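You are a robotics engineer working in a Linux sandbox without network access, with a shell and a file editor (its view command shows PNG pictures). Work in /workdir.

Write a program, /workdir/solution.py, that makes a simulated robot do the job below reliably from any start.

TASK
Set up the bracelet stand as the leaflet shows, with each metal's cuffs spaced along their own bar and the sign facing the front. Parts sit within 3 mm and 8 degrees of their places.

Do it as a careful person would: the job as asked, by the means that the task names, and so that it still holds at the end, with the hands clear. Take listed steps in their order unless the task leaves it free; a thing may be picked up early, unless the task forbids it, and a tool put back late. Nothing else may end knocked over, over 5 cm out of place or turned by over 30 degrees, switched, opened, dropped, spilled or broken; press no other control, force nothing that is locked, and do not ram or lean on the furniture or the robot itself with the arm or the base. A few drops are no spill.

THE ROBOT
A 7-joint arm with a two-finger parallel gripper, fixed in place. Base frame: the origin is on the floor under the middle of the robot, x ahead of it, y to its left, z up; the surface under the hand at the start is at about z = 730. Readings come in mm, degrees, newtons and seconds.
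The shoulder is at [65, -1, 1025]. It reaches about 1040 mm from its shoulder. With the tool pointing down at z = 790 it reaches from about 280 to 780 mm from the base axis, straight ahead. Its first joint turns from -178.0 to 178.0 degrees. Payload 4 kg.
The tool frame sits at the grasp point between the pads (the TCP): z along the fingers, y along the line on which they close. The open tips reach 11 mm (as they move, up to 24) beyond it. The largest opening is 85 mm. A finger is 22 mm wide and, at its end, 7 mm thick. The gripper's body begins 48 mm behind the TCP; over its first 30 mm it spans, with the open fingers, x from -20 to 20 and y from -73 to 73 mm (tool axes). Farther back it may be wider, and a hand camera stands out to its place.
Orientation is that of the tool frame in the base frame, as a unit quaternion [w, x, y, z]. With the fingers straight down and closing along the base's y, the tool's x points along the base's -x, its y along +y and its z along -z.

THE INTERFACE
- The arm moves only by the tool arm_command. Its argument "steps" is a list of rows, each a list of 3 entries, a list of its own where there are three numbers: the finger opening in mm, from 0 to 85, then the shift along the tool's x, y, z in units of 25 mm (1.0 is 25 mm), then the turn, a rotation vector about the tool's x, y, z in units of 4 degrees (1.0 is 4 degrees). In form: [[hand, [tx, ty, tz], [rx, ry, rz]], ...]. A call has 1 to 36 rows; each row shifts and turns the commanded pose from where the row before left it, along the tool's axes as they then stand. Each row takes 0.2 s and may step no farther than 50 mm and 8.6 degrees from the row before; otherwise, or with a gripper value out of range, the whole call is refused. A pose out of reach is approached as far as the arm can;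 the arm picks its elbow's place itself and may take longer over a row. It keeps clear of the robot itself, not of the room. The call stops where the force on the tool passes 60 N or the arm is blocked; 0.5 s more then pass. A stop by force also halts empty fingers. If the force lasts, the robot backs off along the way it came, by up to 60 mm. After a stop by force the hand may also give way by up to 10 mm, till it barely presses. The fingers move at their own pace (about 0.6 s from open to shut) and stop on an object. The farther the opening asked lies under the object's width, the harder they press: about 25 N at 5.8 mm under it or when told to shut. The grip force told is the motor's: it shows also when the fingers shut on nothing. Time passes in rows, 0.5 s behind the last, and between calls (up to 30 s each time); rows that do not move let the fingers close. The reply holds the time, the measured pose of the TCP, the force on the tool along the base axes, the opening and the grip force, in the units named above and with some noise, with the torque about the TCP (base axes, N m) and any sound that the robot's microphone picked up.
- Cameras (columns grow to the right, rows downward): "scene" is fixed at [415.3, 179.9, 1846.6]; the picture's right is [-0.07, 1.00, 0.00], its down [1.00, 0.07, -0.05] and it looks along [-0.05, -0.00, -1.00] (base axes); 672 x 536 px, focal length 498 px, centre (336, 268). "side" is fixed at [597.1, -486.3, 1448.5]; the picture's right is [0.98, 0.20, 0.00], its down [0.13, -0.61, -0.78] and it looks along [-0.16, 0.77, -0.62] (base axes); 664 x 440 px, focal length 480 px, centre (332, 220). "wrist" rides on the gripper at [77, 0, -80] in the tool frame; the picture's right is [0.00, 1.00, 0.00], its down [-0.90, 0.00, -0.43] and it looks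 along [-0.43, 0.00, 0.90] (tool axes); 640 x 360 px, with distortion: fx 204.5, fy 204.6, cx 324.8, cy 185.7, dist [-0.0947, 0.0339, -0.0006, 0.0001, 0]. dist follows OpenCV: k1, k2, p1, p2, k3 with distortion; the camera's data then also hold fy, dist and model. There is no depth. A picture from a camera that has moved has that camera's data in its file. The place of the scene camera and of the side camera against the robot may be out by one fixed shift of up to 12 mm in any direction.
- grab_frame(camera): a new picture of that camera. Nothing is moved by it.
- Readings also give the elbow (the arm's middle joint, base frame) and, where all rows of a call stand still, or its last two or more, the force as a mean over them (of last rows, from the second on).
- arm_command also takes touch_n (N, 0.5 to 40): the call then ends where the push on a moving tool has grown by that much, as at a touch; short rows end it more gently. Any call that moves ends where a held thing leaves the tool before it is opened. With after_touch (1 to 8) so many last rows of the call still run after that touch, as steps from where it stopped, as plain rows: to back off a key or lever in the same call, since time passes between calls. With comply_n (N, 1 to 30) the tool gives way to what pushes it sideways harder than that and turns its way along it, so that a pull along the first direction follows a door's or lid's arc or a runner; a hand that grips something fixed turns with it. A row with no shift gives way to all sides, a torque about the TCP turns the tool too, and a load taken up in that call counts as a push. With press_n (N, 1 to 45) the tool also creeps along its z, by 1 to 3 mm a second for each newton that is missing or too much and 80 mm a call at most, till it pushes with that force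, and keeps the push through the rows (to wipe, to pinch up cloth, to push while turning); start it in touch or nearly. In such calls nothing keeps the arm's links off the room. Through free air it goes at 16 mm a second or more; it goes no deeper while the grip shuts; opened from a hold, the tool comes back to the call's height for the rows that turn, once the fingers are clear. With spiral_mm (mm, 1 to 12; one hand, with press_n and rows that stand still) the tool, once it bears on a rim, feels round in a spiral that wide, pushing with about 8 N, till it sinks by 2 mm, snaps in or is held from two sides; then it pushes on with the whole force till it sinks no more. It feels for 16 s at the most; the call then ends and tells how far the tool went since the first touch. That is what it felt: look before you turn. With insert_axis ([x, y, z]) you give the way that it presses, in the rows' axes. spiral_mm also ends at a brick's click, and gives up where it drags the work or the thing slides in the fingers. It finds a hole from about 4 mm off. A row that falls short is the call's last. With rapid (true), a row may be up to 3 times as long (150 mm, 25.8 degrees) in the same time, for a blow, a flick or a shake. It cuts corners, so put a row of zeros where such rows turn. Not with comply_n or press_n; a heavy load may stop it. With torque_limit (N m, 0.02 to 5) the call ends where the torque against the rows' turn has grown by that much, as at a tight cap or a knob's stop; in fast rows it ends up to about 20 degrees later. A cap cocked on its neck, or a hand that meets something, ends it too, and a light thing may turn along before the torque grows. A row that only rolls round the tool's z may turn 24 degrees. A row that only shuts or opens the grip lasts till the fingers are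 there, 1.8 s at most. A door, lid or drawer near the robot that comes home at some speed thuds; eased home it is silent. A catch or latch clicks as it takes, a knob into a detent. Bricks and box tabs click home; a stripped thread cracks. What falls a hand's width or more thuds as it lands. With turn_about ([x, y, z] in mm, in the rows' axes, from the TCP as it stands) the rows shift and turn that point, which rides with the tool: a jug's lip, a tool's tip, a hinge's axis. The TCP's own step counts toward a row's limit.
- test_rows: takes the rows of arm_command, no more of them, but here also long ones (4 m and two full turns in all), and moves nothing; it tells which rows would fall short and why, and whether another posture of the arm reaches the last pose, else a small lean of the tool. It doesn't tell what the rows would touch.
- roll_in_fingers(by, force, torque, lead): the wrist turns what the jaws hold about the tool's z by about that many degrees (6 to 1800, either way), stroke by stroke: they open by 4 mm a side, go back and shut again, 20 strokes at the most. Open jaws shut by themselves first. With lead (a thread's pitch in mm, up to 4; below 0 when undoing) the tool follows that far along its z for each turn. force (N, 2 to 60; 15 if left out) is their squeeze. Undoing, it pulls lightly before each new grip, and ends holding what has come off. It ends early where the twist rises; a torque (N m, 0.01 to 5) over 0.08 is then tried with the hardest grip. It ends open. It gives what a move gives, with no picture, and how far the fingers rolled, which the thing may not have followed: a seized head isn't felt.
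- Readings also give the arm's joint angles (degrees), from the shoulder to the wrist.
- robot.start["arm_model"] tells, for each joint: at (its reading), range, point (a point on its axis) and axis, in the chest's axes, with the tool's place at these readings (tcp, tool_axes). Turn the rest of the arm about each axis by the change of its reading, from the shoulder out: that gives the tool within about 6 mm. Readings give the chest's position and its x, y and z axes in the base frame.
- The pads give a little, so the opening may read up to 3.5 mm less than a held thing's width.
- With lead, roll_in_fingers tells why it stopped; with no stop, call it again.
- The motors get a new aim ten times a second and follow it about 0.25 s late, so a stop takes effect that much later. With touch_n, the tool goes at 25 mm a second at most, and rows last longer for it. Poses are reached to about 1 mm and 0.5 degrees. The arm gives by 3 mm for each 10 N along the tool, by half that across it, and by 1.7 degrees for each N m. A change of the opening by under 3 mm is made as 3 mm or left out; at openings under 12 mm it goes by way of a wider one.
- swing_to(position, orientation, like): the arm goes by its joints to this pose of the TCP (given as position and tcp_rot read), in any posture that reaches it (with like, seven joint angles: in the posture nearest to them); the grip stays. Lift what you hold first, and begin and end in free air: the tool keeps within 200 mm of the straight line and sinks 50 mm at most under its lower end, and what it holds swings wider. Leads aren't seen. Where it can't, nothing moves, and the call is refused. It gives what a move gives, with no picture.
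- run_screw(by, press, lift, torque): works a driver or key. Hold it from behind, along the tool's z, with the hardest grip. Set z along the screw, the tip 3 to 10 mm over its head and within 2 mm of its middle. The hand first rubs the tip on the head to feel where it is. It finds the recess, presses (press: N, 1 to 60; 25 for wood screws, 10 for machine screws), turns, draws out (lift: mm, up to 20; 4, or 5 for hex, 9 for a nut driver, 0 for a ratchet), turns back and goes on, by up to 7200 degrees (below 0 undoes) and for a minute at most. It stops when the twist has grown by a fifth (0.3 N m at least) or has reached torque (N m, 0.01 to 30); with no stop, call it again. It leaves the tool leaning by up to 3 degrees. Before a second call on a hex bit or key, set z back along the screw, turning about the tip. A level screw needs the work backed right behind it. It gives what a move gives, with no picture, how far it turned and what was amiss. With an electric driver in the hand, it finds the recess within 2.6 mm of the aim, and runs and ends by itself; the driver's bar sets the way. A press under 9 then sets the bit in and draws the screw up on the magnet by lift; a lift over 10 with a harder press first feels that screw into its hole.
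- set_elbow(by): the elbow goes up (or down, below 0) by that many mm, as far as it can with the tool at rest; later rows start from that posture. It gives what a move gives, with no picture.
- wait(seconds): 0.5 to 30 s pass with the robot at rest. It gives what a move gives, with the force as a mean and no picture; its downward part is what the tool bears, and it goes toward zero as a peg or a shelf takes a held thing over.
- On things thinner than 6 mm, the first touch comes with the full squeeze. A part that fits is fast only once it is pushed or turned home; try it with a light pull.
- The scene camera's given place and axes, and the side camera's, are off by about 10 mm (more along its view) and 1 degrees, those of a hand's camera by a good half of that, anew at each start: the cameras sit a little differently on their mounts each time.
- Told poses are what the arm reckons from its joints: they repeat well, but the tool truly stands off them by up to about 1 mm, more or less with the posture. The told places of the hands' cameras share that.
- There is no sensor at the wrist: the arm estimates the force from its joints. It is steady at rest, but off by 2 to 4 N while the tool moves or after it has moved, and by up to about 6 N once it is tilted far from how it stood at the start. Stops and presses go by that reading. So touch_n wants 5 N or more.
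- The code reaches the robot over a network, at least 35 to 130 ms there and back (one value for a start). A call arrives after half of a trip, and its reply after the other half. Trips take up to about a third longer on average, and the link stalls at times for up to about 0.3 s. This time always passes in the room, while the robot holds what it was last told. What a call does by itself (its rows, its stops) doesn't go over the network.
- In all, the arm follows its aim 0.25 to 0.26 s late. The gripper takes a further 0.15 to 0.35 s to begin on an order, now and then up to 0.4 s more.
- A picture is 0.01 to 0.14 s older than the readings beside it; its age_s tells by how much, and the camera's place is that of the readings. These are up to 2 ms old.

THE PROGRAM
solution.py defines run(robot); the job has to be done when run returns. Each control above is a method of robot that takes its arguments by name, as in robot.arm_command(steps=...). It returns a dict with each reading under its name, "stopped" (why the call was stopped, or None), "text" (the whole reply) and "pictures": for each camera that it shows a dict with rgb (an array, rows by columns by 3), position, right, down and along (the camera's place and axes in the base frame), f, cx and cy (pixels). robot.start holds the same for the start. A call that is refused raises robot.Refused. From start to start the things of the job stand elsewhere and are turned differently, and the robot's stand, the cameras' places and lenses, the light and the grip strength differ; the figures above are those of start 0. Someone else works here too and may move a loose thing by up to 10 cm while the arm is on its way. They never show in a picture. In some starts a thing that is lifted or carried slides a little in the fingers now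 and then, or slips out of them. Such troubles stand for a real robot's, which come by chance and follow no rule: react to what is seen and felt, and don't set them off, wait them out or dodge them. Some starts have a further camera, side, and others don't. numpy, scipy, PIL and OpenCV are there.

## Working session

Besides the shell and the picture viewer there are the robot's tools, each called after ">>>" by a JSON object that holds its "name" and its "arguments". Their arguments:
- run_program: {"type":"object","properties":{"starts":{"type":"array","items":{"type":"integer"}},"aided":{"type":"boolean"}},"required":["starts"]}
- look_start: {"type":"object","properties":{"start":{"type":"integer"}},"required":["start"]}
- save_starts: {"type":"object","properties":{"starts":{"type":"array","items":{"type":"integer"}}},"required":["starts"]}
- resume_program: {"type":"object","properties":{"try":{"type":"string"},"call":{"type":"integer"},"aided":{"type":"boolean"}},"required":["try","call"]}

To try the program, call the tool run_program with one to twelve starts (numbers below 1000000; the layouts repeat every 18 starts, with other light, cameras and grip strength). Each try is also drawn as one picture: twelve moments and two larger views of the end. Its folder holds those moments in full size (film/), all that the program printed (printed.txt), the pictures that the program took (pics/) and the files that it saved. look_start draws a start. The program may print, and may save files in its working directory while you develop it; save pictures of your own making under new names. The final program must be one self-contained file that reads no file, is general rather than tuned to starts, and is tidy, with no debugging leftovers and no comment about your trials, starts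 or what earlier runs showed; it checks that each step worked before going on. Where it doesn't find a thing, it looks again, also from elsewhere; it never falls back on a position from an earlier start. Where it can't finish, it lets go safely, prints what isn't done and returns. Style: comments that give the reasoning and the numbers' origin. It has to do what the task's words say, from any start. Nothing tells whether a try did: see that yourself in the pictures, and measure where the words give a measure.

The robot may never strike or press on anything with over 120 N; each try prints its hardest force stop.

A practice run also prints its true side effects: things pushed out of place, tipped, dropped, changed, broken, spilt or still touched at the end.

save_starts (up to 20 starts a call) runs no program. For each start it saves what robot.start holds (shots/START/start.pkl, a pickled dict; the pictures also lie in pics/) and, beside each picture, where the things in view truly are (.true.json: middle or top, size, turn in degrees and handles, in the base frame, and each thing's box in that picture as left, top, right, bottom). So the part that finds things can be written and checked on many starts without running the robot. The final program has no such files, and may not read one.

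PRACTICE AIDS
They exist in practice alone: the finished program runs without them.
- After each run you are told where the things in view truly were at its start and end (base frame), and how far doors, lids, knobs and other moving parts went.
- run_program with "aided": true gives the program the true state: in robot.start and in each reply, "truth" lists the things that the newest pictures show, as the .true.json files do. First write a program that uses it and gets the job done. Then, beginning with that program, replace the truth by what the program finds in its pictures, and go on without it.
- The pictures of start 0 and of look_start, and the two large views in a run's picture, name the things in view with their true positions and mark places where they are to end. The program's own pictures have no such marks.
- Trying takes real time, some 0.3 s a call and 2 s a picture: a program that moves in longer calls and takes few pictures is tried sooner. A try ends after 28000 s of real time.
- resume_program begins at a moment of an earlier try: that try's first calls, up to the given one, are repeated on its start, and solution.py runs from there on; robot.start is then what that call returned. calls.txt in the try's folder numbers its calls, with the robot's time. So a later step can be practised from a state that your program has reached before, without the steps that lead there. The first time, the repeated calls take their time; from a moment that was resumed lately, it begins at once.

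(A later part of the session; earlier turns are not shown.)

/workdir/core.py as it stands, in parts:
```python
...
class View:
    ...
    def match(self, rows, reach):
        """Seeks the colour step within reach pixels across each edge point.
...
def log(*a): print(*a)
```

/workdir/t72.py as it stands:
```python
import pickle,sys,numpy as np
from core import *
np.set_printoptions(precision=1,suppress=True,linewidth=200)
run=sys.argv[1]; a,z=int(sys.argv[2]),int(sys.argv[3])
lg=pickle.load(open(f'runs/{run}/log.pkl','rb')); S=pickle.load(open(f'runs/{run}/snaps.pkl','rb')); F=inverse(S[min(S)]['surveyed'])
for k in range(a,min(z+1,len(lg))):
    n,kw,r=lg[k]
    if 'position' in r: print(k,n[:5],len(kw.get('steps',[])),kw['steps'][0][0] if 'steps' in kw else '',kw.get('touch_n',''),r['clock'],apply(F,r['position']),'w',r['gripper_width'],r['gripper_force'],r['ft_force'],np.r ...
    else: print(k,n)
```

>>> {"name": "run_program", "arguments": {"starts": [183], "aided": true}}

```text
start 183: the program ran to its end; ended at 455 s after 209 calls; force stops 0; side effects: none; picture: runs/058_start183/film.png
truly, at the start (base frame, mm): stepped side middle [252.0, 654.0, 811.0], turned -45.0 degrees; stepped side middle [286.0, 620.0, 811.0], turned -45.0 degrees; velvet bar middle [316.0, 576.0, 751.0], turned 45.0 degrees; velvet bar middle [355.0, 537.0, 751.0], turned 45.0 degrees; velvet bar middle [394.0, 499.0, 751.0], turned 45.0 degrees; copper cuff middle [728.0, 122.0, 776.0], turned -45.0 degrees; copper cuff middle [623.0, 86.0, 776.0], turned -45.0 degrees; copper cuff middle [832.0, 159.0, 776.0], turned -45.0 degrees; brass cuff middle [691.0, 18.0, 776.0], turned -45.0 degrees; brass cuff middle [694.0, 156.0, 776.0], turned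 -45.0 degrees; brass cuff middle [798.0, 193.0, 776.0], turned -45.0 degrees; aluminium cuff middle [764.0, 227.0, 776.0], turned -45.0 degrees; aluminium cuff middle [762.0, 88.0, 776.0], turned -45.0 degrees; aluminium cuff middle [657.0, 52.0, 776.0], turned -45.0 degrees; shop sign middle [230.0, 433.0, 760.0], turned -45.0 degrees; ring post middle [593.0, 444.0, 776.0], turned 62.0 degrees
truly, at the end (base frame, mm): stepped side middle [399.0, 409.0, 816.0], turned -45.0 degrees; stepped side middle [540.0, 267.0, 816.0], turned -45.0 degrees; velvet bar middle [513.0, 382.0, 878.0], turned -45.0 degrees; velvet bar middle [469.0, 338.0, 848.0], turned -45.0 degrees; velvet bar middle [425.0, 295.0, 818.0], turned -45.0 degrees; copper cuff middle [728.0, 122.0, 776.0], turned -45.0 degrees; copper cuff middle [623.0, 86.0, 776.0], turned -45.0 degrees; copper cuff middle [832.0, 159.0, 776.0], turned -45.0 degrees; brass cuff middle [691.0, 18.0, 776.0], turned -45.0 degrees; brass cuff middle [694.0, 156.0, 776.0], turned -45.0 degrees; brass cuff middle [798.0, 193.0, 776.0], turned -45.0 degrees; aluminium cuff middle [764.0, 227.0, 776.0], turned -45.0 degrees; aluminium cuff middle [762.0, 88.0, 776.0], turned -45.0 degrees; aluminium cuff middle [657.0, 52.0, 776.0], turned -45.0 degrees; shop sign middle [230.0, 433.0, 760.0], turned -45.0 degrees; ring post middle [593.0, 444.0, 776.0], turned 62.0 degrees
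Stopped: cut.
Not in place: aluminium cuff, aluminium cuff, aluminium cuff, brass cuff, brass cuff, brass cuff, copper cuff, copper cuff, copper cuff, post, brass ring, silver ring, sign.
```

```bash
cd /workdir && cut -c1-220 runs/058_start183/log.txt; cat src/c_vision.py
```

```text
[17] survey 0.94 [469.22 338.94 757.07   0.18   0.04 -44.98] [ 2.96 -8.61 -6.51 -0.42  0.46 -0.25]
[17]   kit sign [-237.19  -99.61  -18.9    -4.42    0.32   -1.56] 0.56
[28]   board [(-0.5, -0.4, 0.0, 0.95), (-0.5, -0.4, 0.0, 0.95), (-0.5, -16.3, -0.3, 0.55), (-0.6, 20.1, 0.1, 0.5), (-30.9, -0.4, -0.0, 0.45)] 2006
[28]   stock 0.94 [-0.09 -0.23 -0.21 -0.03 -0.03  0.04] [0. 0. 0. 0. 0. 0.]
[28]   still at sign [(-237.0, -102.0, 3.0, 0.73), (-232.0, -117.0, 18.0, 0.13)]
[35]   confirm sign [-237.5  -100.95  -17.83    0.      0.14   -0.15] 0.94 0.71 3 -4.3
[35]   search post (0,) [(12.0, 162.0, 19.0, 0.47), (124.0, 171.0, 18.0, 0.12), (-32.0, 132.0, 23.0, 0.1), (352.0, 275.0, 33.0, 0.08)]
[46]   confirm post [ 12.09 162.28  -5.     0.     0.    62.61] 0.8 0.41 3 0.0
[46]   search ring (0,) [(-35.0, 130.0, -14.0, 0.56), (128.0, 176.0, -14.0, 0.53), (291.0, 151.0, -21.0, 0.07), (-146.0, 30.0, 3.0, 0.06)]
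[57]   confirm ring [-33.95 131.17 -13.8   -0.    -0.    -4.72] 0.72 0.51 3 -0.0
[57]   search ring (0,) [(128.0, 176.0, -14.0, 0.53), (358.0, 388.0, -24.0, 0.12), (291.0, 151.0, -21.0, 0.07), (-146.0, 30.0, 3.0, 0.06)]
[69]   confirm ring [128.04 175.1  -13.8   -0.     0.    -2.51] 0.72 0.49 3 -0.0
[69] metals [[0.51, 0.41], [0.5, 0.41], [0.5, 0.41], [0.24, 0.61], [0.24, 0.61], [0.23, 0.62], [0.08, 0.08], [0.07, 0.09], [0.07, 0.08], [-0.09, 0.63], [-0.2, 0.05]]
[69] plan side 4.8 9 1 [100.   0.   0.   0.   0.   0.]
[72] side at [-328.73   69.77   -4.88   -0.13    0.09    0.11] moved [ 0.74  0.23  0.38 -0.13 -0.12  0.16] 0.92
[74]   down False [ 0.14 -0.37  0.39  0.28 -0.31 -0.03] [1.2, -1.0, 1.0] [74.6, 52.1, 7.0, 61.8, -2.1, 57.6, -24.5]
[76]   in hand [ 0.04  0.21 -0.54 -0.12  0.42 -0.  ] 0.86 118 8.9
[78]   in hand [-0.03  0.3  -0.55 -0.11  0.36  0.04] 0.91 117 8.9
[80]   in hand [-0.03  0.31 -0.55 -0.09  0.31 -0.01] 0.83 119 8.9
[82]   seat 0 False [ 0.31 -1.36 10.54] [-7.3, -5.6, 17.6] [28.9, 36.9, 2.2, 90.3, -6.5, 43.0, 22.2]
[85]   in hand [-0.03  0.58 -0.5   0.07  0.37  0.18] 0.87 117 8.9
[87]   seat 1 False [-0.93  5.46 12.38] [1.3, 4.6, 17.0] [28.4, 36.3, 1.6, 91.6, -7.6, 40.4, 23.1]
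[91]   in hand [ 0.15  0.44 -0.86  0.16 -0.13  0.06] 0.56 118 8.9
[91]   in hand [-0.8   0.16  4.53  0.01 -0.61  0.32] 0.5 118 8.9
[91]   in hand [-1.62 -0.48  8.7   0.01  0.5   0.63] 0.38 112 8.9
[93]   seat 2 False [-0.09  0.76  6.91] [-1.5, -1.0, 10.6] [29.4, 38.6, 2.2, 87.1, -5.1, 46.9, 20.4]
[96]   in hand [ 0.06  0.41 -0.53  0.08 -1.58  0.07] 0.69 122 8.9
[96]   slid [ 0.01  0.2   0.01  0.19 -2.    0.07]
[98]   seat 3 False [ 0.59 -0.36  1.02] [0.0, 0.2, 2.3] [27.4, 36.9, 0.5, 93.0, -6.8, 38.5, 23.0]
[111]   inspect side [ 0.26  0.95  1.05  0.01  0.1  -0.05] 0.86 1023 0.86 [0.57 0.83 0.82 0.84 0.86 0.5 ]
[111] plan side 4.9 9 1 [-100.    0.    0.    0.    0.    0.]
[113] side at [-377.35   70.07   -4.57    0.02    0.46    0.14] moved [-0.53  0.12  0.41 -0.19  0.38  0.39] 0.81
[115]   down False [-0.06  0.76 -0.68 -0.18 -0.07  0.17] [1.1, 0.9, 2.2] [72.9, 64.3, 0.2, 33.6, -0.5, 81.8, -27.7]
[117]   in hand [-0.14  0.54 -0.22  0.06  0.11  0.11] 0.82 97 8.9
[119]   in hand [-0.13  0.5  -0.32  0.06 -0.03  0.17] 0.86 97 8.9
[121]   in hand [-0.1   0.44 -0.23  0.05  0.12  0.1 ] 0.89 97 8.9
[123]   seat 0 False [0.36 0.61 1.58] [-0.9, 0.6, 5.9] [50.0, 41.5, 0.1, 81.4, -0.3, 57.0, -5.0]
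[133]   inspect side [-0.08  0.65  1.19  0.03  0.17 -0.22] 0.84 1016 0.84 [0.77 0.81 0.8  0.39 0.84 0.53]
[133] plan bar 4.7 24 1 [  0. -62.  61.   0.   0.   0.]
[137] bar at [-167.08   59.99   -6.07    0.47    0.58   89.95] moved [-0.38  0.12  0.2  -0.21 -0.01 -0.07] 0.88
[139]   down False [ 0.54  0.79 -0.8  -0.27 -0.22 -0.06] [-0.4, -0.2, 1.3] [56.7, 62.0, 3.2, 55.2, -2.7, 63.1, -8.9]
[141]   in hand [-0.04  0.34 -1.88 -0.09 -1.89  0.08] 0.91 97 24.0
[143]   in hand [-0.04  0.37 -1.75 -0.1  -1.72  0.09] 0.91 97 24.0
[147]   in hand [-0.03  0.37 -1.81 -0.1  -1.39  0.09] 0.79 96 24.0
[149]   seat 0 False [-0.17 -0.19 -0.05] [0.8, 0.9, 1.4] [46.7, 37.8, 21.4, 96.9, -17.0, 49.5, -62.9]
[159]   inspect bar [-0.92 -0.23  0.46  0.08  0.02  0.02] 0.89 611 0.89 [0.9  0.89 0.73 0.88 0.89 0.66]
[159] plan bar 4.7 24 1 [ 0.  0. 91.  0.  0.  0.]
[162] bar at [-222.17   60.02   -6.26   -0.07    0.15   89.91] moved [-0.27  0.21  0.26 -0.72  0.12 -0.08] 0.9
[164]   down False [ 0.25 -0.   -0.49 -0.3   0.02  0.28] [0.8, 0.6, 1.2] [60.7, 60.4, -0.7, 59.1, 1.8, 60.9, -17.2]
[166]   in hand [ 0.02  0.36 -2.12 -0.13 -0.94 -0.16] 0.84 94 24.0
[168]   in hand [ 0.    0.38 -2.51 -0.12 -0.79 -0.14] 1.0 94 24.0
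[172]   in hand [-0.01  0.37 -1.98 -0.12 -1.24 -0.13] 0.94 94 24.0
[174]   seat 0 False [-0.27 -0.51 -0.4 ] [0.5, 1.0, 0.7] [47.3, 41.2, 18.2, 82.4, -13.8, 59.7, -71.1]
[184]   inspect bar [-1.01 -0.7   0.3   0.39  0.02 -0.05] 0.87 591 0.87 [0.87 0.85 0.76 0.86 0.87 0.87]
[184] plan bar 4.7 24 1 [  0.  62. 121.   0.   0.   0.]
[187] bar at [-277.14   60.08   -6.53    0.32    0.74   89.96] moved [-0.12 -0.21  0.39 -0.25  0.16 -0.06] 0.9
[189]   down False [ 0.06  0.22  0.21 -0.23 -0.01 -0.04] [-0.1, 0.9, 1.6] [64.8, 62.8, -1.4, 53.6, 1.7, 63.9, -21.1]
[191]   in hand [ 0.03  0.39 -2.22 -0.11 -0.85  0.22] 0.84 94 24.0
[193]   in hand [ 0.03  0.41 -2.5  -0.1  -0.73  0.2 ] 0.99 94 24.0
[196]   in hand [ 0.05  0.44 -2.44 -0.11 -0.36  0.17] 0.88 95 24.0
[198]   seat 0 False [-0.04 -0.11 -0.19] [0.1, 0.3, 0.9] [45.6, 46.9, 17.1, 64.1, -13.2, 71.7, -74.6]
[208]   inspect bar [-0.46  0.06  0.82 -0.39  0.06 -0.55] 0.88 600 0.88 [0.86 0.88 0.88 0.88 0.87 0.86]
# ---------------------------------------------------------------- vision

def told_pose(picture):
    axes = np.column_stack([picture["right"], picture["down"], picture["along"]])
    return pose(picture["position"], Rotation.from_matrix(axes).as_matrix())


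def sample(image, pixels):
    """The image at pixels, an array (..., 2) of any shape."""
    flat = np.clip(pixels.reshape(-1, 2), -9, 9999).astype(np.float32)
    grid = np.resize(flat, (len(flat) // 1024 + 1, 1024, 2))
    values = cv2.remap(image, grid, None, cv2.INTER_LINEAR, borderMode=cv2.BORDER_REPLICATE)
    return values.reshape(-1, *image.shape[2:])[:len(flat)].reshape(pixels.shape[:-1] + image.shape[2:])


class View:
    """A picture with its camera's pose, and the fingers that stood in front of it."""

    def __init__(self, picture, camera, fingers=()):
        self.picture, self.camera, self.fingers = picture, camera, fingers
        self.image = cv2.GaussianBlur(picture["rgb"].astype(np.float32), (0, 0), 0.7)

    @property
    def eye(self):
        return self.camera[:3, 3]

    def project(self, points):
        """Pixels of the points, and whether they lie in the picture."""
        c = self.picture
        local = (points - self.eye) @ self.camera[:3, :3]
        depth = np.maximum(local[..., 2], 1e-3)
        x, y = local[..., 0] / depth, local[..., 1] / depth
        k1, k2, p1, p2, k3 = c.get("dist", np.zeros(5))
        r = x * x + y * y
        scale = 1 + r * (k1 + r * (k2 + r * k3))
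        column = c["cx"] + c["f"] * (x * scale + 2 * p1 * x * y + p2 * (r + 2 * x * x))
        row = c["cy"] + c.get("fy", c["f"]) * (y * scale + 2 * p2 * x * y + p1 * (r + 2 * y * y))
        rows, columns = self.image.shape[:2]
        inside = (depth > 15) & (r < 3) & (column > 4) & (column < columns - 5)
        return np.stack([column, row], -1), inside & (row > 4) & (row < rows - 5)

    def unhidden(self, points, solids, grow=-0.5):
        """Which points are in plain sight. Solids shrink a little so as not to hide their own edges."""
        free = self.project(points)[1]
        rays = unit(points - self.eye)
        for group, by in ((self.fingers, grow + 1.5), (solids, grow)):
            for solid in group:
                middle = solid.T[:3, 3] - self.eye
                aside = middle @ middle - np.maximum(rays @ middle, 0) ** 2
                test = free & (aside < (solid.radius + 2 * max(by, 0)) ** 2)
                if test.any():
                    free[test] = ~solid.hides(points[test], self.eye, by)
        return free

    def outline(self, shape, T):
        return moved_edges(T, shape.outline(apply(inverse(T), self.eye)))

    def across(self, rows):
        """Pixels of edge rows, and the directions along and across the edges in the picture."""
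        pixels = self.project(rows[:, :3])[0]
        along = unit(self.project(rows[:, :3] + 0.2 * rows[:, 3:6])[0] - pixels)
        return pixels, along, along[:, ::-1] * (1, -1)

    def match(self, rows, reach):
        """Seeks the colour step within reach pixels across each edge point.

        Returns whether one was found, how many pixels off it lies, and by how many pixels the
        point moves towards it for a mm along u, v and z.
        """
        pixels, along, normal = self.across(rows)
        steps = np.arange(-reach - 1, reach + 1.01, 0.25)
        line = pixels[:, None] + steps[:, None] * normal[:, None]
        profile = sum(sample(self.image, line + k * along[:, None]) for k in (-1, 0, 1)) / 3
        slope, steps = profile[:, 4:] - profile[:, :-4], steps[2:-2]
        strength = np.linalg.norm(slope, axis=2) * (rows[:, 13:] * slope[..., 0] >= 0)
        inner = strength[:, 2:-2]
        peaks = inner * (inner >= strength[:, 1:-3]) * (inner >= strength[:, 3:-1])
        best = (peaks * np.exp(-0.5 * (steps[2:-2] / reach) ** 2)).argmax(axis=1)
        each = np.arange(len(rows))
        a, b, c = (strength[each, best + k] for k in (0, 2, 4))
        offset = steps[best + 2] + 0.5 * np.clip(0.5 * (a - c) / np.minimum(a - 2 * b + c, -1e-6), -1, 1)
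        gain = np.stack([((self.project(rows[:, :3] + 0.1 * axis)[0] - pixels) * normal).sum(axis=1)
                         for axis in (X, Y, Z)], axis=1) / 0.1
        return peaks[each, best] > 5, offset, gain   # grain alone makes steps of up to about 4

    def explain(self, ground, solids, plain=()):
        """Works out the edges that are left on the table when all that is known is blanked out:
        the solids as a whole, and of plain things, which others may lie on, only the outlines.

        Each pixel of field holds the edge's direction as cos and sin of twice its angle, scaled
        down where the edge is faint, and whether the pixel counts.
        """
        c, (height, width) = self.picture, self.image.shape[:2]
        lens = np.array([[c["f"], 0, c["cx"]], [0, c.get("fy", c["f"]), c["cy"]], [0, 0, 1]])
        grid = np.dstack(np.meshgrid(np.arange(0.5, width, 2), np.arange(0.5, height, 2)))
        rays = cv2.undistortPoints(grid.reshape(-1, 1, 2), lens, c.get("dist"))[:, 0]
        rays = np.c_[rays, np.ones(len(rays))] @ self.camera[:3, :3].T
        ends = self.eye + rays * (self.eye[2] - TABLE_Z) / np.maximum(-rays[:, 2:], 0.05)
        rim = over(TABLE, ends[:, 0], ends[:, 1], 5) & ~over(TABLE, ends[:, 0], ends[:, 1], -3)
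        counts = self.unhidden(ends, solids, 1.5) & ~rim
        counts = cv2.resize(counts.reshape(grid.shape[:2]).astype(np.uint8), (width, height),
                            interpolation=cv2.INTER_NEAREST)
        counts = cv2.erode(counts, np.ones((3, 3)))
        r, g, b = np.moveaxis(self.image + 4, 2, 0)
        cloth = cv2.morphologyEx(np.uint8((b > 1.15 * g) & (b > 1.4 * r)), cv2.MORPH_CLOSE, np.ones((9, 9)))
        counts[cv2.dilate(cv2.erode(cloth, np.ones((3, 3))), np.ones((9, 9))) > 0] = 0
        for rows, half in [(ground.edges, 5)] + [(self.outline(t.shape, t.T), 2.5) for t in plain]:
            rows = rows[self.project(rows[:, :3])[1]]
            lines = [self.project(rows[:, :3] + by * rows[:, 3:6])[0] for by in (-half, half)]
            cv2.polylines(counts, list(np.stack(lines, 1).round().astype(np.int32)), False, 0, 3)
        fine, coarse = ([cv2.Sobel(image, cv2.CV_32F, *order, scale=1 / 8) for order in ((1, 0), (0, 1))]
                        for image in (self.image, cv2.GaussianBlur(self.image, (0, 0), 2.5)))
        energy, soft = (np.square(slopes).sum(axis=(0, 3)) for slopes in (fine, coarse))
        sharp = np.clip(1.6 * (1 - np.sqrt(soft / (energy + 1e-3))), 0, 1)   # shadows have soft edges
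        dx, dy = fine
        field = np.dstack([(dx * dx - dy * dy).sum(axis=2), 2 * (dx * dy).sum(axis=2)])
        field *= (sharp / (energy + 40))[..., None]
        self.field = np.dstack([field * counts[..., None], counts])

    def agreement(self, rows):
        """For each edge point, how well it agrees with the field and whether it counts."""
        pixels, _, normal = self.across(rows)
        doubled = np.c_[normal[:, 0] ** 2 - normal[:, 1] ** 2, 2 * normal[:, 0] * normal[:, 1]]
        field = sample(self.field, pixels)
        return np.c_[(field[:, :2] * doubled).sum(axis=1), field[:, 2]]

    def evidence(self, points, field):
        """Which points the field shows, and for those the six numbers that, multiplied with
        products(d, d), give the agreement of an edge that runs along d through the point."""
        pixels, shown = self.project(points)
        field = sample(field, pixels[shown])
        shown[shown] = field[:, 2] > 0.3
        field = field[field[:, 2] > 0.3]
        ray = unit(points[shown] - self.eye)
        x = unit(np.cross(self.camera[:3, 1], ray))
        y = np.cross(ray, x)
        form = field[:, :1] * (products(y, y) - products(x, x)) - 2 * field[:, 1:2] * products(x, y)
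        return shown, form


def products(a, b):
    """The six entries of the symmetric product of vectors, scaled so that dot products hold."""
    i, j = [0, 1, 2, 0, 0, 1], [0, 1, 2, 1, 2, 2]
    return (a[:, i] * b[:, j] + a[:, j] * b[:, i]) / np.sqrt([4, 4, 4, 2, 2, 2])


def twist_gain(points, gain, T):
    """Pixels per mm and per degree, for shifts along and turns about the axes of T."""
    lever = np.cross(points - T[:3, 3], gain)
    return np.c_[gain @ T[:3, :3], np.radians(lever @ T[:3, :3])]


def robust_step(gains, offsets, sigma, so_far, reach):
    """The step that best explains the offsets; sigma is how far each unknown may be from zero.

    Stray matches are weighted down. Errors along one edge are much alike, so a point counts as if
    it were good to one pixel only.
    """
    prior = 1 / np.square(sigma)
    step = np.zeros(len(prior))
    for scale in np.geomspace(reach, max(0.4, reach / 5), 6):
        weighted = gains.T / (1 + ((offsets - gains @ step) / scale) ** 2)
        step = np.linalg.solve(weighted @ gains + np.diag(prior), weighted @ offsets - prior * so_far)
    return step


def fit(shape, T, views, solids, sigma, axes=np.eye(4), reaches=None):
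    """Moves the shape from T onto the edges in the views.

    sigma tells how far it may be off along and about axes (given in the shape's frame). Returns the
    pose, the share of its visible edge points that lie on edges, and their number.
    """
    start = T @ axes
    if reaches is None:                              # pixels: close up, a mm makes about two
        reaches = [reach for reach in (6, 4, 2.5, 1.5) if reach <= 4 * max(sigma[:3])]
    for reach in (*reaches, None):
        in_the_way = solids + [s.moved(T) for s in shape.solids]
        gains, offsets, seen = [np.zeros((0, 6))], [np.zeros(0)], 0
        for view in views:
            rows = view.outline(shape, T)
            rows = rows[view.unhidden(rows[:, :3], in_the_way)]
            if len(rows):
                found, offset, gain = view.match(rows, reach or 2.5)
                gains.append(twist_gain(rows[found, :3], gain[found], T @ axes))
                offsets.append(offset[found])
                seen += len(rows)
        gains, offsets = np.vstack(gains), np.concatenate(offsets)
        if reach:
            step = robust_step(gains, offsets, sigma, to_twist(inverse(start) @ T @ axes), reach)
            T = T @ axes @ from_twist(step) @ inverse(axes)
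    return T, np.sum(np.abs(offsets) < 1) / max(seen, 1), seen


def likeness(shape, T, views, solids):
    """How well the leftover edges in the views show the shape at T; 1 at best."""
    in_the_way = solids + [s.moved(T) for s in shape.solids]
    sums = np.array([0.0, 50])                       # keeps scraps of an outline from winning
    for view in views:
        rows = view.outline(shape, T)
        rows = rows[view.unhidden(rows[:, :3], in_the_way)]
        if len(rows):
            sums += view.agreement(rows).sum(axis=0)
    return sums[0] / sums[1]


def nearest(views, point, count):
    showing = [view for view in views if view.unhidden(point[None], [])[0]]
    return sorted(showing, key=lambda view: np.linalg.norm(view.eye - point))[:count]


def orientations(axis, leans, step, spins, stances):
    """Turns that point the axis all round, step degrees apart, at each of the leans.

    A thing that lies about flat may have any of the spins; a steeper one rests in one of its stances.
    """
    turns = []
    for lean in leans:
        count = max(1, round(360 * np.sin(np.radians(lean)) / step))
        turns += [turn(Z, 360 * k / count) @ turn(Y, lean) @ turn(Z, spin) @ turn(np.cross(axis, Z), 90)
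                  for k in range(count) for spin in (stances if 20 < lean < 160 else spins)]
    return turns


def scan(shape, turns, views, solids, low, high, spacing, keep, fineness=1):
    """The poses, with the shape's middle between low and high, that the leftover edges vote for.

    The edges of all views are gathered in a grid over the table, once for each of 32 directions.
    They meet in the same cells only where they truly are, so sliding the turned shape through the
    grid finds it at any height. Cells deep in the solids vote against it.
    """
    directions = np.array([heading(137.5 * k, np.degrees(np.arcsin((k + 0.5) / 32))) for k in range(32)])
    turned = []
    for R in turns:                                  # 120 of the edge points that show from above
        rows = np.vstack([shape.outline(300 * heading(a, 62) @ R[:3, :3]) for a in range(0, 360, 72)])
        rows = rows[np.linspace(0, len(rows) - 1, 120).astype(int)]
        turned.append(moved_edges(R @ pose(-shape.middle), rows))
    cells = np.round([edges[:, :3] / spacing for edges in turned]).astype(int)
    first = cells.min(axis=(0, 1))
    size = np.ceil(np.subtract(high, low) / spacing).astype(int) + 1
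    whole = size + cells.max(axis=(0, 1)) - first
    blurs = [0.25 * spacing * view.picture["f"] / np.linalg.norm(view.eye - np.clip(view.eye, low, high))
             for view in views]                      # in pixels, so that no edge falls between cells
    fields = [cv2.GaussianBlur(view.field, (0, 0), blur) for view, blur in zip(views, blurs)]
    grid = np.full((len(directions), *whole[::-1]), -50, np.int16)
    lowest_layer = first + np.indices((1, *whole[1::-1])).reshape(3, -1).T[:, ::-1]
    for layer in range(whole[2]):
        points = low + spacing * (lowest_layer + layer * Z)
        if points[0, 2] > TABLE_Z - spacing:
            forms, counts = np.zeros((len(points), 6)), np.ones((len(points), 1))
            for view, field in zip(views, fields):
                shown, form = view.evidence(points, field)
                forms[shown] += form
                counts[shown] += 1
            votes = 100 * products(directions, directions) @ (forms / counts).T
            votes[:, depth_in(points, solids) > 4.5] = -50
            grid[:, layer] = votes.reshape(-1, *whole[1::-1])
    size = size[::-1]
    best, which = np.full(size, -30000, np.int16), np.zeros(size, int)
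    for k, (edges, corners) in enumerate(zip(turned, (cells - first)[..., ::-1])):
        votes = np.zeros(size, np.int16)
        for direction, corner in zip(np.abs(edges[:, 3:6] @ directions.T).argmax(axis=1), corners):
            votes += grid[(direction, *map(slice, corner, corner + size))]
        which[votes > best] = k
        best = np.maximum(best, votes)
    chosen, around = [], int(max(10, shape.radius / 8) / spacing / fineness)
    for _ in range(keep):
        cell = np.unravel_index(best.argmax(), size)
        chosen.append(pose(low + spacing * np.array(cell[::-1])) @ turns[which[cell]] @ pose(-shape.middle))
        best[tuple(slice(max(c - around, 0), c + around + 1) for c in cell)] = -30000
    return chosen


def find_mat(pictures):
    """The stand's frame to some mm, from the green mat as seen in the pictures, or None."""
    size = 4.0                                       # mm a pixel of the plan view
    x, y = np.meshgrid(*[np.arange(-1200, 1200, size)] * 2)
    plan = np.dstack([x, y, np.full_like(x, TABLE_HEIGHT + MAT_Z - TABLE_Z)])
    green = np.zeros(x.shape, np.float32)
    for picture in pictures:
        view = View(picture, told_pose(picture))
        pixels, inside = view.project(plan)
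        r, g, b = np.moveaxis(sample(view.image, pixels) + 4, 2, 0)
        green += inside & (g > 1.14 * r) & (b > 0.72 * g) & (b < 1.3 * g)
    green = np.minimum(green, 1)
    a, b = np.meshgrid(*[np.arange(-135, 136) * size] * 2)

    def best_at(yaw):
        c, s = heading(yaw)[:2]
        u, v = a * c + b * s, b * c - a * s
        bare = over(MAT, u, v) & ~over(BOARD, u, v)
        pattern = np.where(bare, 1, -1.0 * over(MAT, u, v, 25)).astype(np.float32) / np.float32(bare.sum())
        _, score, _, (column, row) = cv2.minMaxLoc(cv2.matchTemplate(green, pattern, cv2.TM_CCORR))
        return score, yaw, x[row + 135, column + 135], y[row + 135, column + 135]

    rough = max(best_at(yaw) for yaw in range(0, 360, 4))[1]
    score, yaw, x0, y0 = max(best_at(rough + d) for d in np.arange(-3, 3.1, 0.5))
    # Parts and the arm cover some of the mat, so well under all of it shows green.
    return shift(x0, y0, TABLE_HEIGHT - TABLE_Z) @ turn(Z, yaw) if score > 0.3 else None
```

```bash
cd /workdir && cat > t98.py <<'EOF'
import glob,re,collections
cnt=collections.Counter()
for f in sorted(glob.glob('runs/0[3-5]*/log.txt')):
    L=open(f).read().split('\n'); cur=None; seats=[]; n=0
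    sv=[l for l in L if 'survey' in l]
    for l in L:
        m=re.match(r'\[\d+\] (.*?) at \[',l)
        if m and not m.group(1).startswith(' '): cur=m.group(1); seats=[]
        if cur=='side' and '  seat ' in l: seats.append(l)
        if cur=='side' and 'inspect side' in l and seats:
            n+=1; cnt[len(seats)]+=1
            if len(seats)>1 or float(re.findall(r'\[([^\]]*)\]',seats[0])[1].split()[2])>3:
                print(f,n,sv[0][sv[0].rindex('['):] if sv else ''); print('\n'.join('   '+s[:75] for s in seats)); print('   ',l[:120])
            seats=[]
print(cnt)
EOF
python3 t98.py | tail -90
```

```text
runs/031_start116/log.txt 1 [ 1.15  2.54  7.4   0.01 -0.23 -0.26]
   [89]   seat 0 False [ 1.14 -0.41 10.83] [-7.9, -1.7, 17.9] [4.2, 32.5, -10.
   [95]   seat 1 False [ 1.07 -1.15 10.58] [-7.4, -4.4, 18.8] [1.5, 32.1, -13.
   [101]   seat 2 False [0.47 0.76 2.03] [1.3, 3.1, 2.7] [4.3, 34.3, -11.8, 98
    [114]   inspect side [-0.02 -0.08  1.1   0.08  0.09  0.01] 0.87 996 0.87 [0.81 0.84 0.83 0.82 0.87 0.48]
runs/039_start130/log.txt 1 [-2.74  0.17  2.97  0.15  0.11  0.22]
   [60]   seat 0 False [ 0.97 -0.75 10.4 ] [-5.9, -5.8, 15.6] [26.5, 30.8, -7.
   [65]   seat 1 False [-0.34 -1.09 10.17] [-7.0, -6.6, 16.3] [25.6, 30.2, -8.
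   [71]   seat 2 False [0.12 1.31 1.31] [0.0, 0.0, 0.0] [27.1, 33.0, -7.8, 100
    [84]   inspect side [0.32 1.06 1.13 0.03 0.11 0.01] 0.87 978 0.87 [0.87 0.82 0.85 0.84 0.87 0.46]
runs/039_start136/log.txt 2 [ 3.08 -3.19 -6.67  0.21  0.18  0.18]
   [88]   seat 0 False [ 0.32 -0.61  3.47] [-1.2, 0.7, 8.7] [-0.4, 23.9, -1.3,
    [98]   inspect side [-0.06  0.85  1.07  0.01  0.08 -0.32] 0.9 1001 0.9 [0.9  0.89 0.88 0.43 0.9  0.54]
runs/041_start147/log.txt 1 [ -2.74   4.58 -14.07  -0.04  -0.22  -0.33]
   [107]   seat 0 False [ 0.81 -0.41 10.46] [-6.6, -4.0, 16.2] [23.9, 36.0, -5
   [112]   seat 1 False [ 0.39 -0.5  10.15] [-6.0, -3.8, 15.8] [22.7, 35.0, -6
   [117]   seat 2 False [0.27 0.72 6.75] [-2.3, -0.3, 9.4] [24.7, 37.5, -5.2, 
   [122]   seat 3 False [-0.02  0.47 -0.31] [-0.1, 0.3, -1.0] [22.8, 35.5, -6.
    [137]   inspect side [0.09 0.75 1.11 0.07 0.11 0.14] 0.78 932 0.78 [0.77 0.73 0.76 0.74 0.79 0.48]
runs/056_start11/log.txt 1 [-0.01 -2.22 -0.43  0.03 -0.04  0.37]
   [59]   seat 0 False [ 1.66 -1.86  9.41] [-7.4, 1.3, 19.9] [-47.4, 25.6, 1.9
   [64]   seat 1 False [ 0.53 -0.71  9.19] [-4.6, 1.0, 16.9] [-50.1, 25.4, -0.
   [69]   seat 2 False [-0.26  0.52  2.37] [2.1, -1.9, 3.9] [-44.3, 27.3, 3.1,
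    [82]   inspect side [ 0.05  0.21  1.15  0.06  0.02 -0.15] 0.87 981 0.87 [0.59 0.85 0.86 0.76 0.87 0.52]
runs/058_start183/log.txt 1 [ 2.96 -8.61 -6.51 -0.42  0.46 -0.25]
   [82]   seat 0 False [ 0.31 -1.36 10.54] [-7.3, -5.6, 17.6] [28.9, 36.9, 2.2
   [87]   seat 1 False [-0.93  5.46 12.38] [1.3, 4.6, 17.0] [28.4, 36.3, 1.6, 
   [93]   seat 2 False [-0.09  0.76  6.91] [-1.5, -1.0, 10.6] [29.4, 38.6, 2.2
   [98]   seat 3 False [ 0.59 -0.36  1.02] [0.0, 0.2, 2.3] [27.4, 36.9, 0.5, 9
    [111]   inspect side [ 0.26  0.95  1.05  0.01  0.1  -0.05] 0.86 1023 0.86 [0.57 0.83 0.82 0.84 0.86 0.5 ]
Counter({1: 107, 3: 3, 4: 2})
```

```bash
cd /workdir && cat src/b_kit.py; python3 t72.py 058_start183 78 99 | cut -c1-220
```

```text
# ---------------------------------------------------------------- the kit

MAT_Z, TABLE_Z = -18, -27
TABLE_HEIGHT = 730                                   # in the robot's frame, as the task gives it
TABLE = ((0, 215, TABLE_Z), (1134, 780))             # middle of the top, size
MAT = ((35, 30, MAT_Z), (860, 320))
BOARD = ((35, -10, 0), (320, 210))
SLOT_U, SLOT_SIZE = 100, (10, 121)
SIGN_V, SIGN_SLOT_SIZE = -103.7, (141.4, 7)
HOLE, HOLE_SIZE = (160, -40), (14.8, 14.8)
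TAB_DEPTH, PEG_DEPTH, SIGN_DEPTH = 13.5, 13, 12
NOTCHES = ((-62, 55), (0, 85), (62, 115))            # v and z of their floors, front to back
BAR_RADIUS, BAR_END = 12, 12
CUFF_RADIUS, CUFF_WALL, CUFF_WIDTH = 29, 1.8, 13
CUFF_GAP = 64                                        # degrees of its round that are open, at the bottom
CUFF_DROP = CUFF_RADIUS - CUFF_WALL - BAR_RADIUS     # from a bar's axis to the middle of a cuff on it
CUFF_PLACES = (-55, 0, 55)                           # along the bar, from the view "from above"
CUFF_METALS = ("copper", "brass", "aluminium")       # front to back, as the leaflet shows
FLANGE_TOP, RING_HEIGHT = 10.5, 8.4
RACK_V, RACK_U, RAIL_TOP = (-70, 30, 130), (246, 424), 44
RACK_PLACES = (287, 335, 383)
SIDE_HOLDERS = ((-329, 70), (-377, 70))
BAR_PLACES = ((-167, 60), (-222, 60), (-277, 60))
SIGN_HOLDER, HOLDER_TOP = (-237, -102), -8
HALF_TURN = (np.eye(4), turn(Z, 180))


def side_shape():
    outline = [(-85, 0), (-60, 0), (-60, -TAB_DEPTH), (60, -TAB_DEPTH), (60, 0), (85, 0)]
    solids = [box((0, 0, -TAB_DEPTH / 2), (9, 120, TAB_DEPTH))]
    for (v, floor), (front, back) in zip(NOTCHES[::-1], ((31, 85), (-31, 31), (-85, -31))):
        top = floor + 15
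        outline += [(back, top), (v + 9, top), (v + 6.5, top - 2.5), (v + 6.5, floor),
                    (v - 6.5, floor), (v - 6.5, top - 2.5), (v - 9, top), (front, top)]
        solids += [link((front, floor / 2), (back, floor / 2), floor, 9),
                   link((front, floor + 7.5), (v - 8, floor + 7.5), 15, 9),
                   link((v + 8, floor + 7.5), (back, floor + 7.5), 15, 9)]
    return Shape([prism_edges(outline, 9)], solids)


def bar_shape():
    velvet = lathe_edges([(0, -94), (BAR_RADIUS, -94), (BAR_RADIUS, 94), (0, 94)], 5)
    ends = [((s * 103, 0, 0), (18, BAR_END, BAR_END)) for s in (-1, 1)]
    return Shape([moved_edges(turn(Y, 90), velvet)] + [box_edges(*end, 2) for end in ends],
                 [cylinder((0, 0, 0), BAR_RADIUS, 188, True)] + [box(*end) for end in ends],
                 [half @ turn(X, roll) for half in HALF_TURN for roll in (0, 90, 180, 270)])


def cuff_shape():
    def arc(radius, count):
        angles = np.radians(np.linspace(-90 + CUFF_GAP / 2, 270 - CUFF_GAP / 2, count))
        return radius * np.c_[np.cos(angles), np.sin(angles)]

    outline = np.vstack([arc(CUFF_RADIUS, 45), arc(CUFF_RADIUS - CUFF_WALL, 45)[::-1]])
    middle = arc(CUFF_RADIUS - CUFF_WALL / 2, 15)
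    solids = [link(a, b, 1.2, CUFF_WIDTH) for a, b in zip(middle, middle[1:])]
    return Shape([prism_edges(outline, CUFF_WIDTH, creases=False)], solids, HALF_TURN)


def post_shape():
    profile = [(0, 0), (14.6, 0), (14.6, FLANGE_TOP), (8.3, FLANGE_TOP), (8.3, 40), (2, 62), (0, 62)]
    return Shape([lathe_edges(profile), PEG.edges],
                 [*PEG.solids, cylinder((0, 0, 5), 14.6, 10), cylinder((0, 0, 25), 8.3, 30),
                  cylinder((0, 0, 45), 5.4, 10), cylinder((0, 0, 56), 2, 12)],
                 [turn(Z, angle) for angle in (0, 90, 180, 270)])


def ring_shape():
    low, high = -RING_HEIGHT / 2, RING_HEIGHT / 2
    edges = lathe_edges([(9, low), (11, low), (11, high), (9, high), (9, low), (11, low)])
    corners = [10 * heading(angle)[:2] for angle in range(0, 361, 45)]
    walls = [link(a, b, 1.2, RING_HEIGHT).moved(turn(Y, 90)) for a, b in zip(corners, corners[1:])]
    return Shape([edges], walls, (np.eye(4), turn(X, 180)))


def board_shape():
    edges = [flat_edges(*BOARD, 1, 5), flat_edges((0, SIGN_V, 0), SIGN_SLOT_SIZE, -1, 3),
             flat_edges((*HOLE, 0), HOLE_SIZE, -1, 2)]
    edges += [flat_edges((s * SLOT_U, 0, 0), SLOT_SIZE, -1, 3) for s in (-1, 1)]
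    return Shape(edges, [box(BOARD[0] + MAT_Z / 2 * Z, (*BOARD[1], -MAT_Z))])


def mat_shape():
    """The mat, with the racks and holders that are fixed on it."""
    edges, solids = [flat_edges(*MAT, -1, 10)], [box(MAT[0] - 4.5 * Z, (*MAT[1], 9))]
    for v in RACK_V:
        solids += [box((u, v, 15), (8, 20, 66)) for u in RACK_U]
        solids.append(box((335, v, RAIL_TOP - 4), (170, 8, 8)))
        edges += [flat_edges((u, v, 48), (8, 20), 1, 3) for u in RACK_U]
        edges.append(flat_edges((335, v, RAIL_TOP), (170, 8), 1, 5))
    solids += [box((*place, -13), (21, 133, 10)) for place in SIDE_HOLDERS]
    solids += [box((*SIGN_HOLDER, -13), (153, 18, 10)), box((35, 152, -12), (26, 26, 12))]
    solids += [cylinder((u, 152, -16), 7.4, 4) for u in (110, 175)]
    solids.append(box((-350, -119.5, MAT_Z - 0.5), (70, 15, 1)))     # the mat's label
    edges.append(flat_edges((35, 152, -6), (25.6, 25.6), 1, 3))
    return Shape(edges, solids)


def box_shape(centre, size, spacing, twins=HALF_TURN):
    return Shape([box_edges(centre, size, spacing)], [box(centre, size)], twins)


PEG = box_shape((0, 0, -PEG_DEPTH / 2), (13.8, 13.8, PEG_DEPTH), 1.2)
SIDE, BAR, CUFF, POST, RING = side_shape(), bar_shape(), cuff_shape(), post_shape(), ring_shape()
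SIGN = box_shape((0, 0, 21), (140, 6, 42), 2.5)
BASE_BOARD, KIT_MAT = board_shape(), mat_shape()
HOLDERS = KIT_MAT.solids[1:]

# The leaflet is an A3 card that leans back by 30 degrees on a prop; its origin is mid its foot.
LEAFLET = Shape([moved_edges(turn(X, 60), flat_edges((0, 148, 0), (420, 297), 0, 10))],
                [box((0, 148, -3), (420, 297, 6)).moved(turn(X, 60)), box((0, 95, 15), (420, 150, 30)),
                 box((0, 2, 2), (420, 12, 4))])

# Only to be kept clear of: the table, the wall at its left end, the bulk of the cloth.
WALL = box((-570, 200, 300), (40, 900, 700))
SURROUNDINGS = [box(TABLE[0] - 20 * Z, (*TABLE[1], 40)), WALL, box((430, 330, TABLE_Z + 12), (190, 90, 24))]


def over(area, u, v, margin=0):
    (middle_u, middle_v, _), (length, width) = area
    return (abs(u - middle_u) < length / 2 + margin) & (abs(v - middle_v) < width / 2 + margin)


class Ground(Shape):
    """What the parts stand on: the mat, and the base board, which lies loose on it at that pose."""

    def __init__(self, board=np.eye(4)):
        super().__init__([KIT_MAT.edges, moved_edges(board, BASE_BOARD.edges)],
                         KIT_MAT.solids + [s.moved(board) for s in BASE_BOARD.solids])
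        self.board = board

    def on_board(self, u, v, margin=0):
        (cos, sin), u, v = self.board[:2, 0], u - self.board[0, 3], v - self.board[1, 3]
        return over(BOARD, cos * u + sin * v, cos * v - sin * u, margin)

    def height(self, u, v, margin=0):
        return np.where(self.on_board(u, v, margin), 0, np.where(over(MAT, u, v, margin), MAT_Z, TABLE_Z))


# ---------------------------------------------------------------- the hand

def tip_reach(opening):
    """How far the tips stand beyond the TCP: they swing on links of 57 mm."""
    return np.sqrt(57.15 ** 2 - (opening / 2 - 5) ** 2) - 33


@functools.lru_cache(maxsize=None)
def hand_solids(opening):
    """Fingers and palm in the tool frame, as measured in side views of the hand."""
    pad, tip = opening / 2, tip_reach(opening)
    solids = [box((0, 0, -80), (42, 84, 40)), box((0, 0, -54), (30, 44, 12))]
    for s in (-1, 1):
        inner, outer = (s * (pad + 8), tip - 44), (s * (pad + 25.5), tip - 51)
        crank = (s * 60, -65 - 24 * (opening / 85) ** 1.2)
        solids += [box((0, s * (pad + 3.75), tip - 18.75), (22, 7.5, 37.5)),
                   box((0, s * (pad + 10.5), tip - 23), (15, 7, 35)),
                   link(inner, outer, 12, 28), link(outer, crank, 13, 32),
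                   link((s * 13, -77), inner, 12, 39), cylinder((0, *inner), 6, 30, True),
                   cylinder((0, *outer), 6.3, 29, True), cylinder((0, *crank), 7, 32, True)]
    return solids


# Behind the palm: wrist, hand camera on its stalk, and two housings, all with some mm to spare.
WRIST = [cylinder((0, 0, -165), 42, 130), cylinder((0, 0, -295), 55, 130),
         box((83, 0, -98), (46, 40, 44)), box((52, 0, -120), (36, 24, 30)),
         box((58, 0, -158), (50, 104, 42)), box((-45, 0, -104), (32, 36, 42))]


@functools.lru_cache(maxsize=None)
def hand_skin(opening, spacing):
    return np.vstack([s.skin(spacing) for s in hand_solids(opening)]
                     + [s.skin(max(spacing, 12)) for s in WRIST])


def within(columns, bounds, margin=0):
    """Which of the points, given as columns, lie between the bounds."""
    return ((columns > bounds[0, :, None] - margin) & (columns < bounds[1, :, None] + margin)).all(axis=0)


def depth_in(points, solids):
    """How deep each point lies in any of the solids."""
    depths, columns = np.zeros(len(points)), points.T.copy()
    for solid in solids:
        near = within(columns, solid.bounds)
        if near.any():
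            depths[near] = np.maximum(depths[near], -solid.distance(points[near]))
    return depths


def clearance(points, solids, enough=20):
    """The least distance between the points and the solids, up to enough."""
    columns, bounds = points.T.copy(), np.reshape([solid.bounds for solid in solids], (-1, 2, 3))
    gaps = np.maximum(bounds[:, 0] - columns.max(axis=1), columns.min(axis=1) - bounds[:, 1]).max(axis=1)
    least = enough
    for k in np.argsort(gaps):
        if gaps[k] > max(least, 0):
            break
        near = within(columns, bounds[k], max(least, 0))
        if near.any():
            least = min(least, solids[k].distance(points[near]).min())
    return least
78 grab_frame
79 arm_c 18 0.0  219.3 [109.8   2.4 146.5] w 8.9 41.1 [0.3, -0.1, -0.7] [ 21  34  -2  89 -12  48  28]  []
80 grab_frame
81 arm_c 3 0.0 8 221.0 [110.6   3.6 121.7] w 8.9 41.0 [0.4, -0.2, 0.5] [ 20  36  -3  90 -12  44  30]  []
82 arm_c 17 0.0 22 224.9 [100.4   6.8 110.4] w 8.9 41.1 [-7.3, -5.6, 17.6] [29 37  2 90 -6 43 22]  []
83 arm_c 4 0.0  226.3 [100.3   8.8 134.5] w 8.9 40.8 [0.8, 0.1, -2.7] [29 35  2 88 -6 47 21]  []
84 arm_c 3 0.0  227.5 [ 89.8  11.7 142. ] w 8.9 41.1 [-0.5, -0.7, 0.1] [38 34  8 88 -2 48 15]  []
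85 grab_frame
86 arm_c 2 0.0 8 229.1 [ 90.5  10.9 118.8] w 8.9 40.4 [0.6, 0.5, 0.5] [37 36  8 90 -2 44 15]  []
87 arm_c 16 0.0 22 232.8 [ 98.8  13.4 112.2] w 8.9 40.5 [1.3, 4.6, 17.0] [28 36  2 92 -8 40 23]  []
88 arm_c 3 0.0  234.0 [ 98.8   7.9 129.4] w 8.9 41.3 [1.3, 0.1, -1.5] [29 35  2 91 -7 44 22]  []
89 arm_c 2 0.0  235.0 [ 99.    8.6 144.8] w 8.9 40.2 [0.1, -0.4, -2.7] [29 34  2 89 -7 46 22]  []
90 arm_c 3 0.0  236.1 [ 90.    5.2 143.4] w 8.9 41.4 [1.0, -1.3, -0.8] [36 32  6 92 -1 44 15]  []
91 grab_frame
92 arm_c 3 0.0 8 238.1 [ 89.8   3.7 119. ] w 8.9 40.7 [0.4, -0.8, 1.4] [36 34  6 94 -1 40 15]  []
93 arm_c 16 0.0 22 241.8 [ 99.9   9.3 106.4] w 8.9 40.7 [-1.5, -1.0, 10.6] [29 39  2 87 -5 47 20]  []
94 arm_c 4 0.0  243.2 [100.    8.1 135.7] w 8.9 40.9 [0.1, 1.1, -2.6] [29 36  2 86 -5 50 20]  []
95 arm_c 3 0.0  244.4 [110.5  12.6 143.7] w 8.9 41.6 [1.3, 0.8, -2.4] [23 38 -1 80 -9 58 25]  []
96 grab_frame
97 arm_c 3 0.0 8 246.1 [110.1  11.  120.7] w 8.9 40.6 [1.0, 0.0, 0.4] [ 23  39  -2  84 -10  51  26]  []
98 arm_c 17 0.0 22 250.0 [100.8   7.7 100.7] w 8.9 40.6 [0.0, 0.2, 2.3] [27 37  0 93 -7 38 23]  []
99 arm_c 1 22.0  251.2 [101.    8.6 100. ] w 22.3 0.1 [0.2, -0.6, 0.7] [28 37  1 93 -7 39 23]  []
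```

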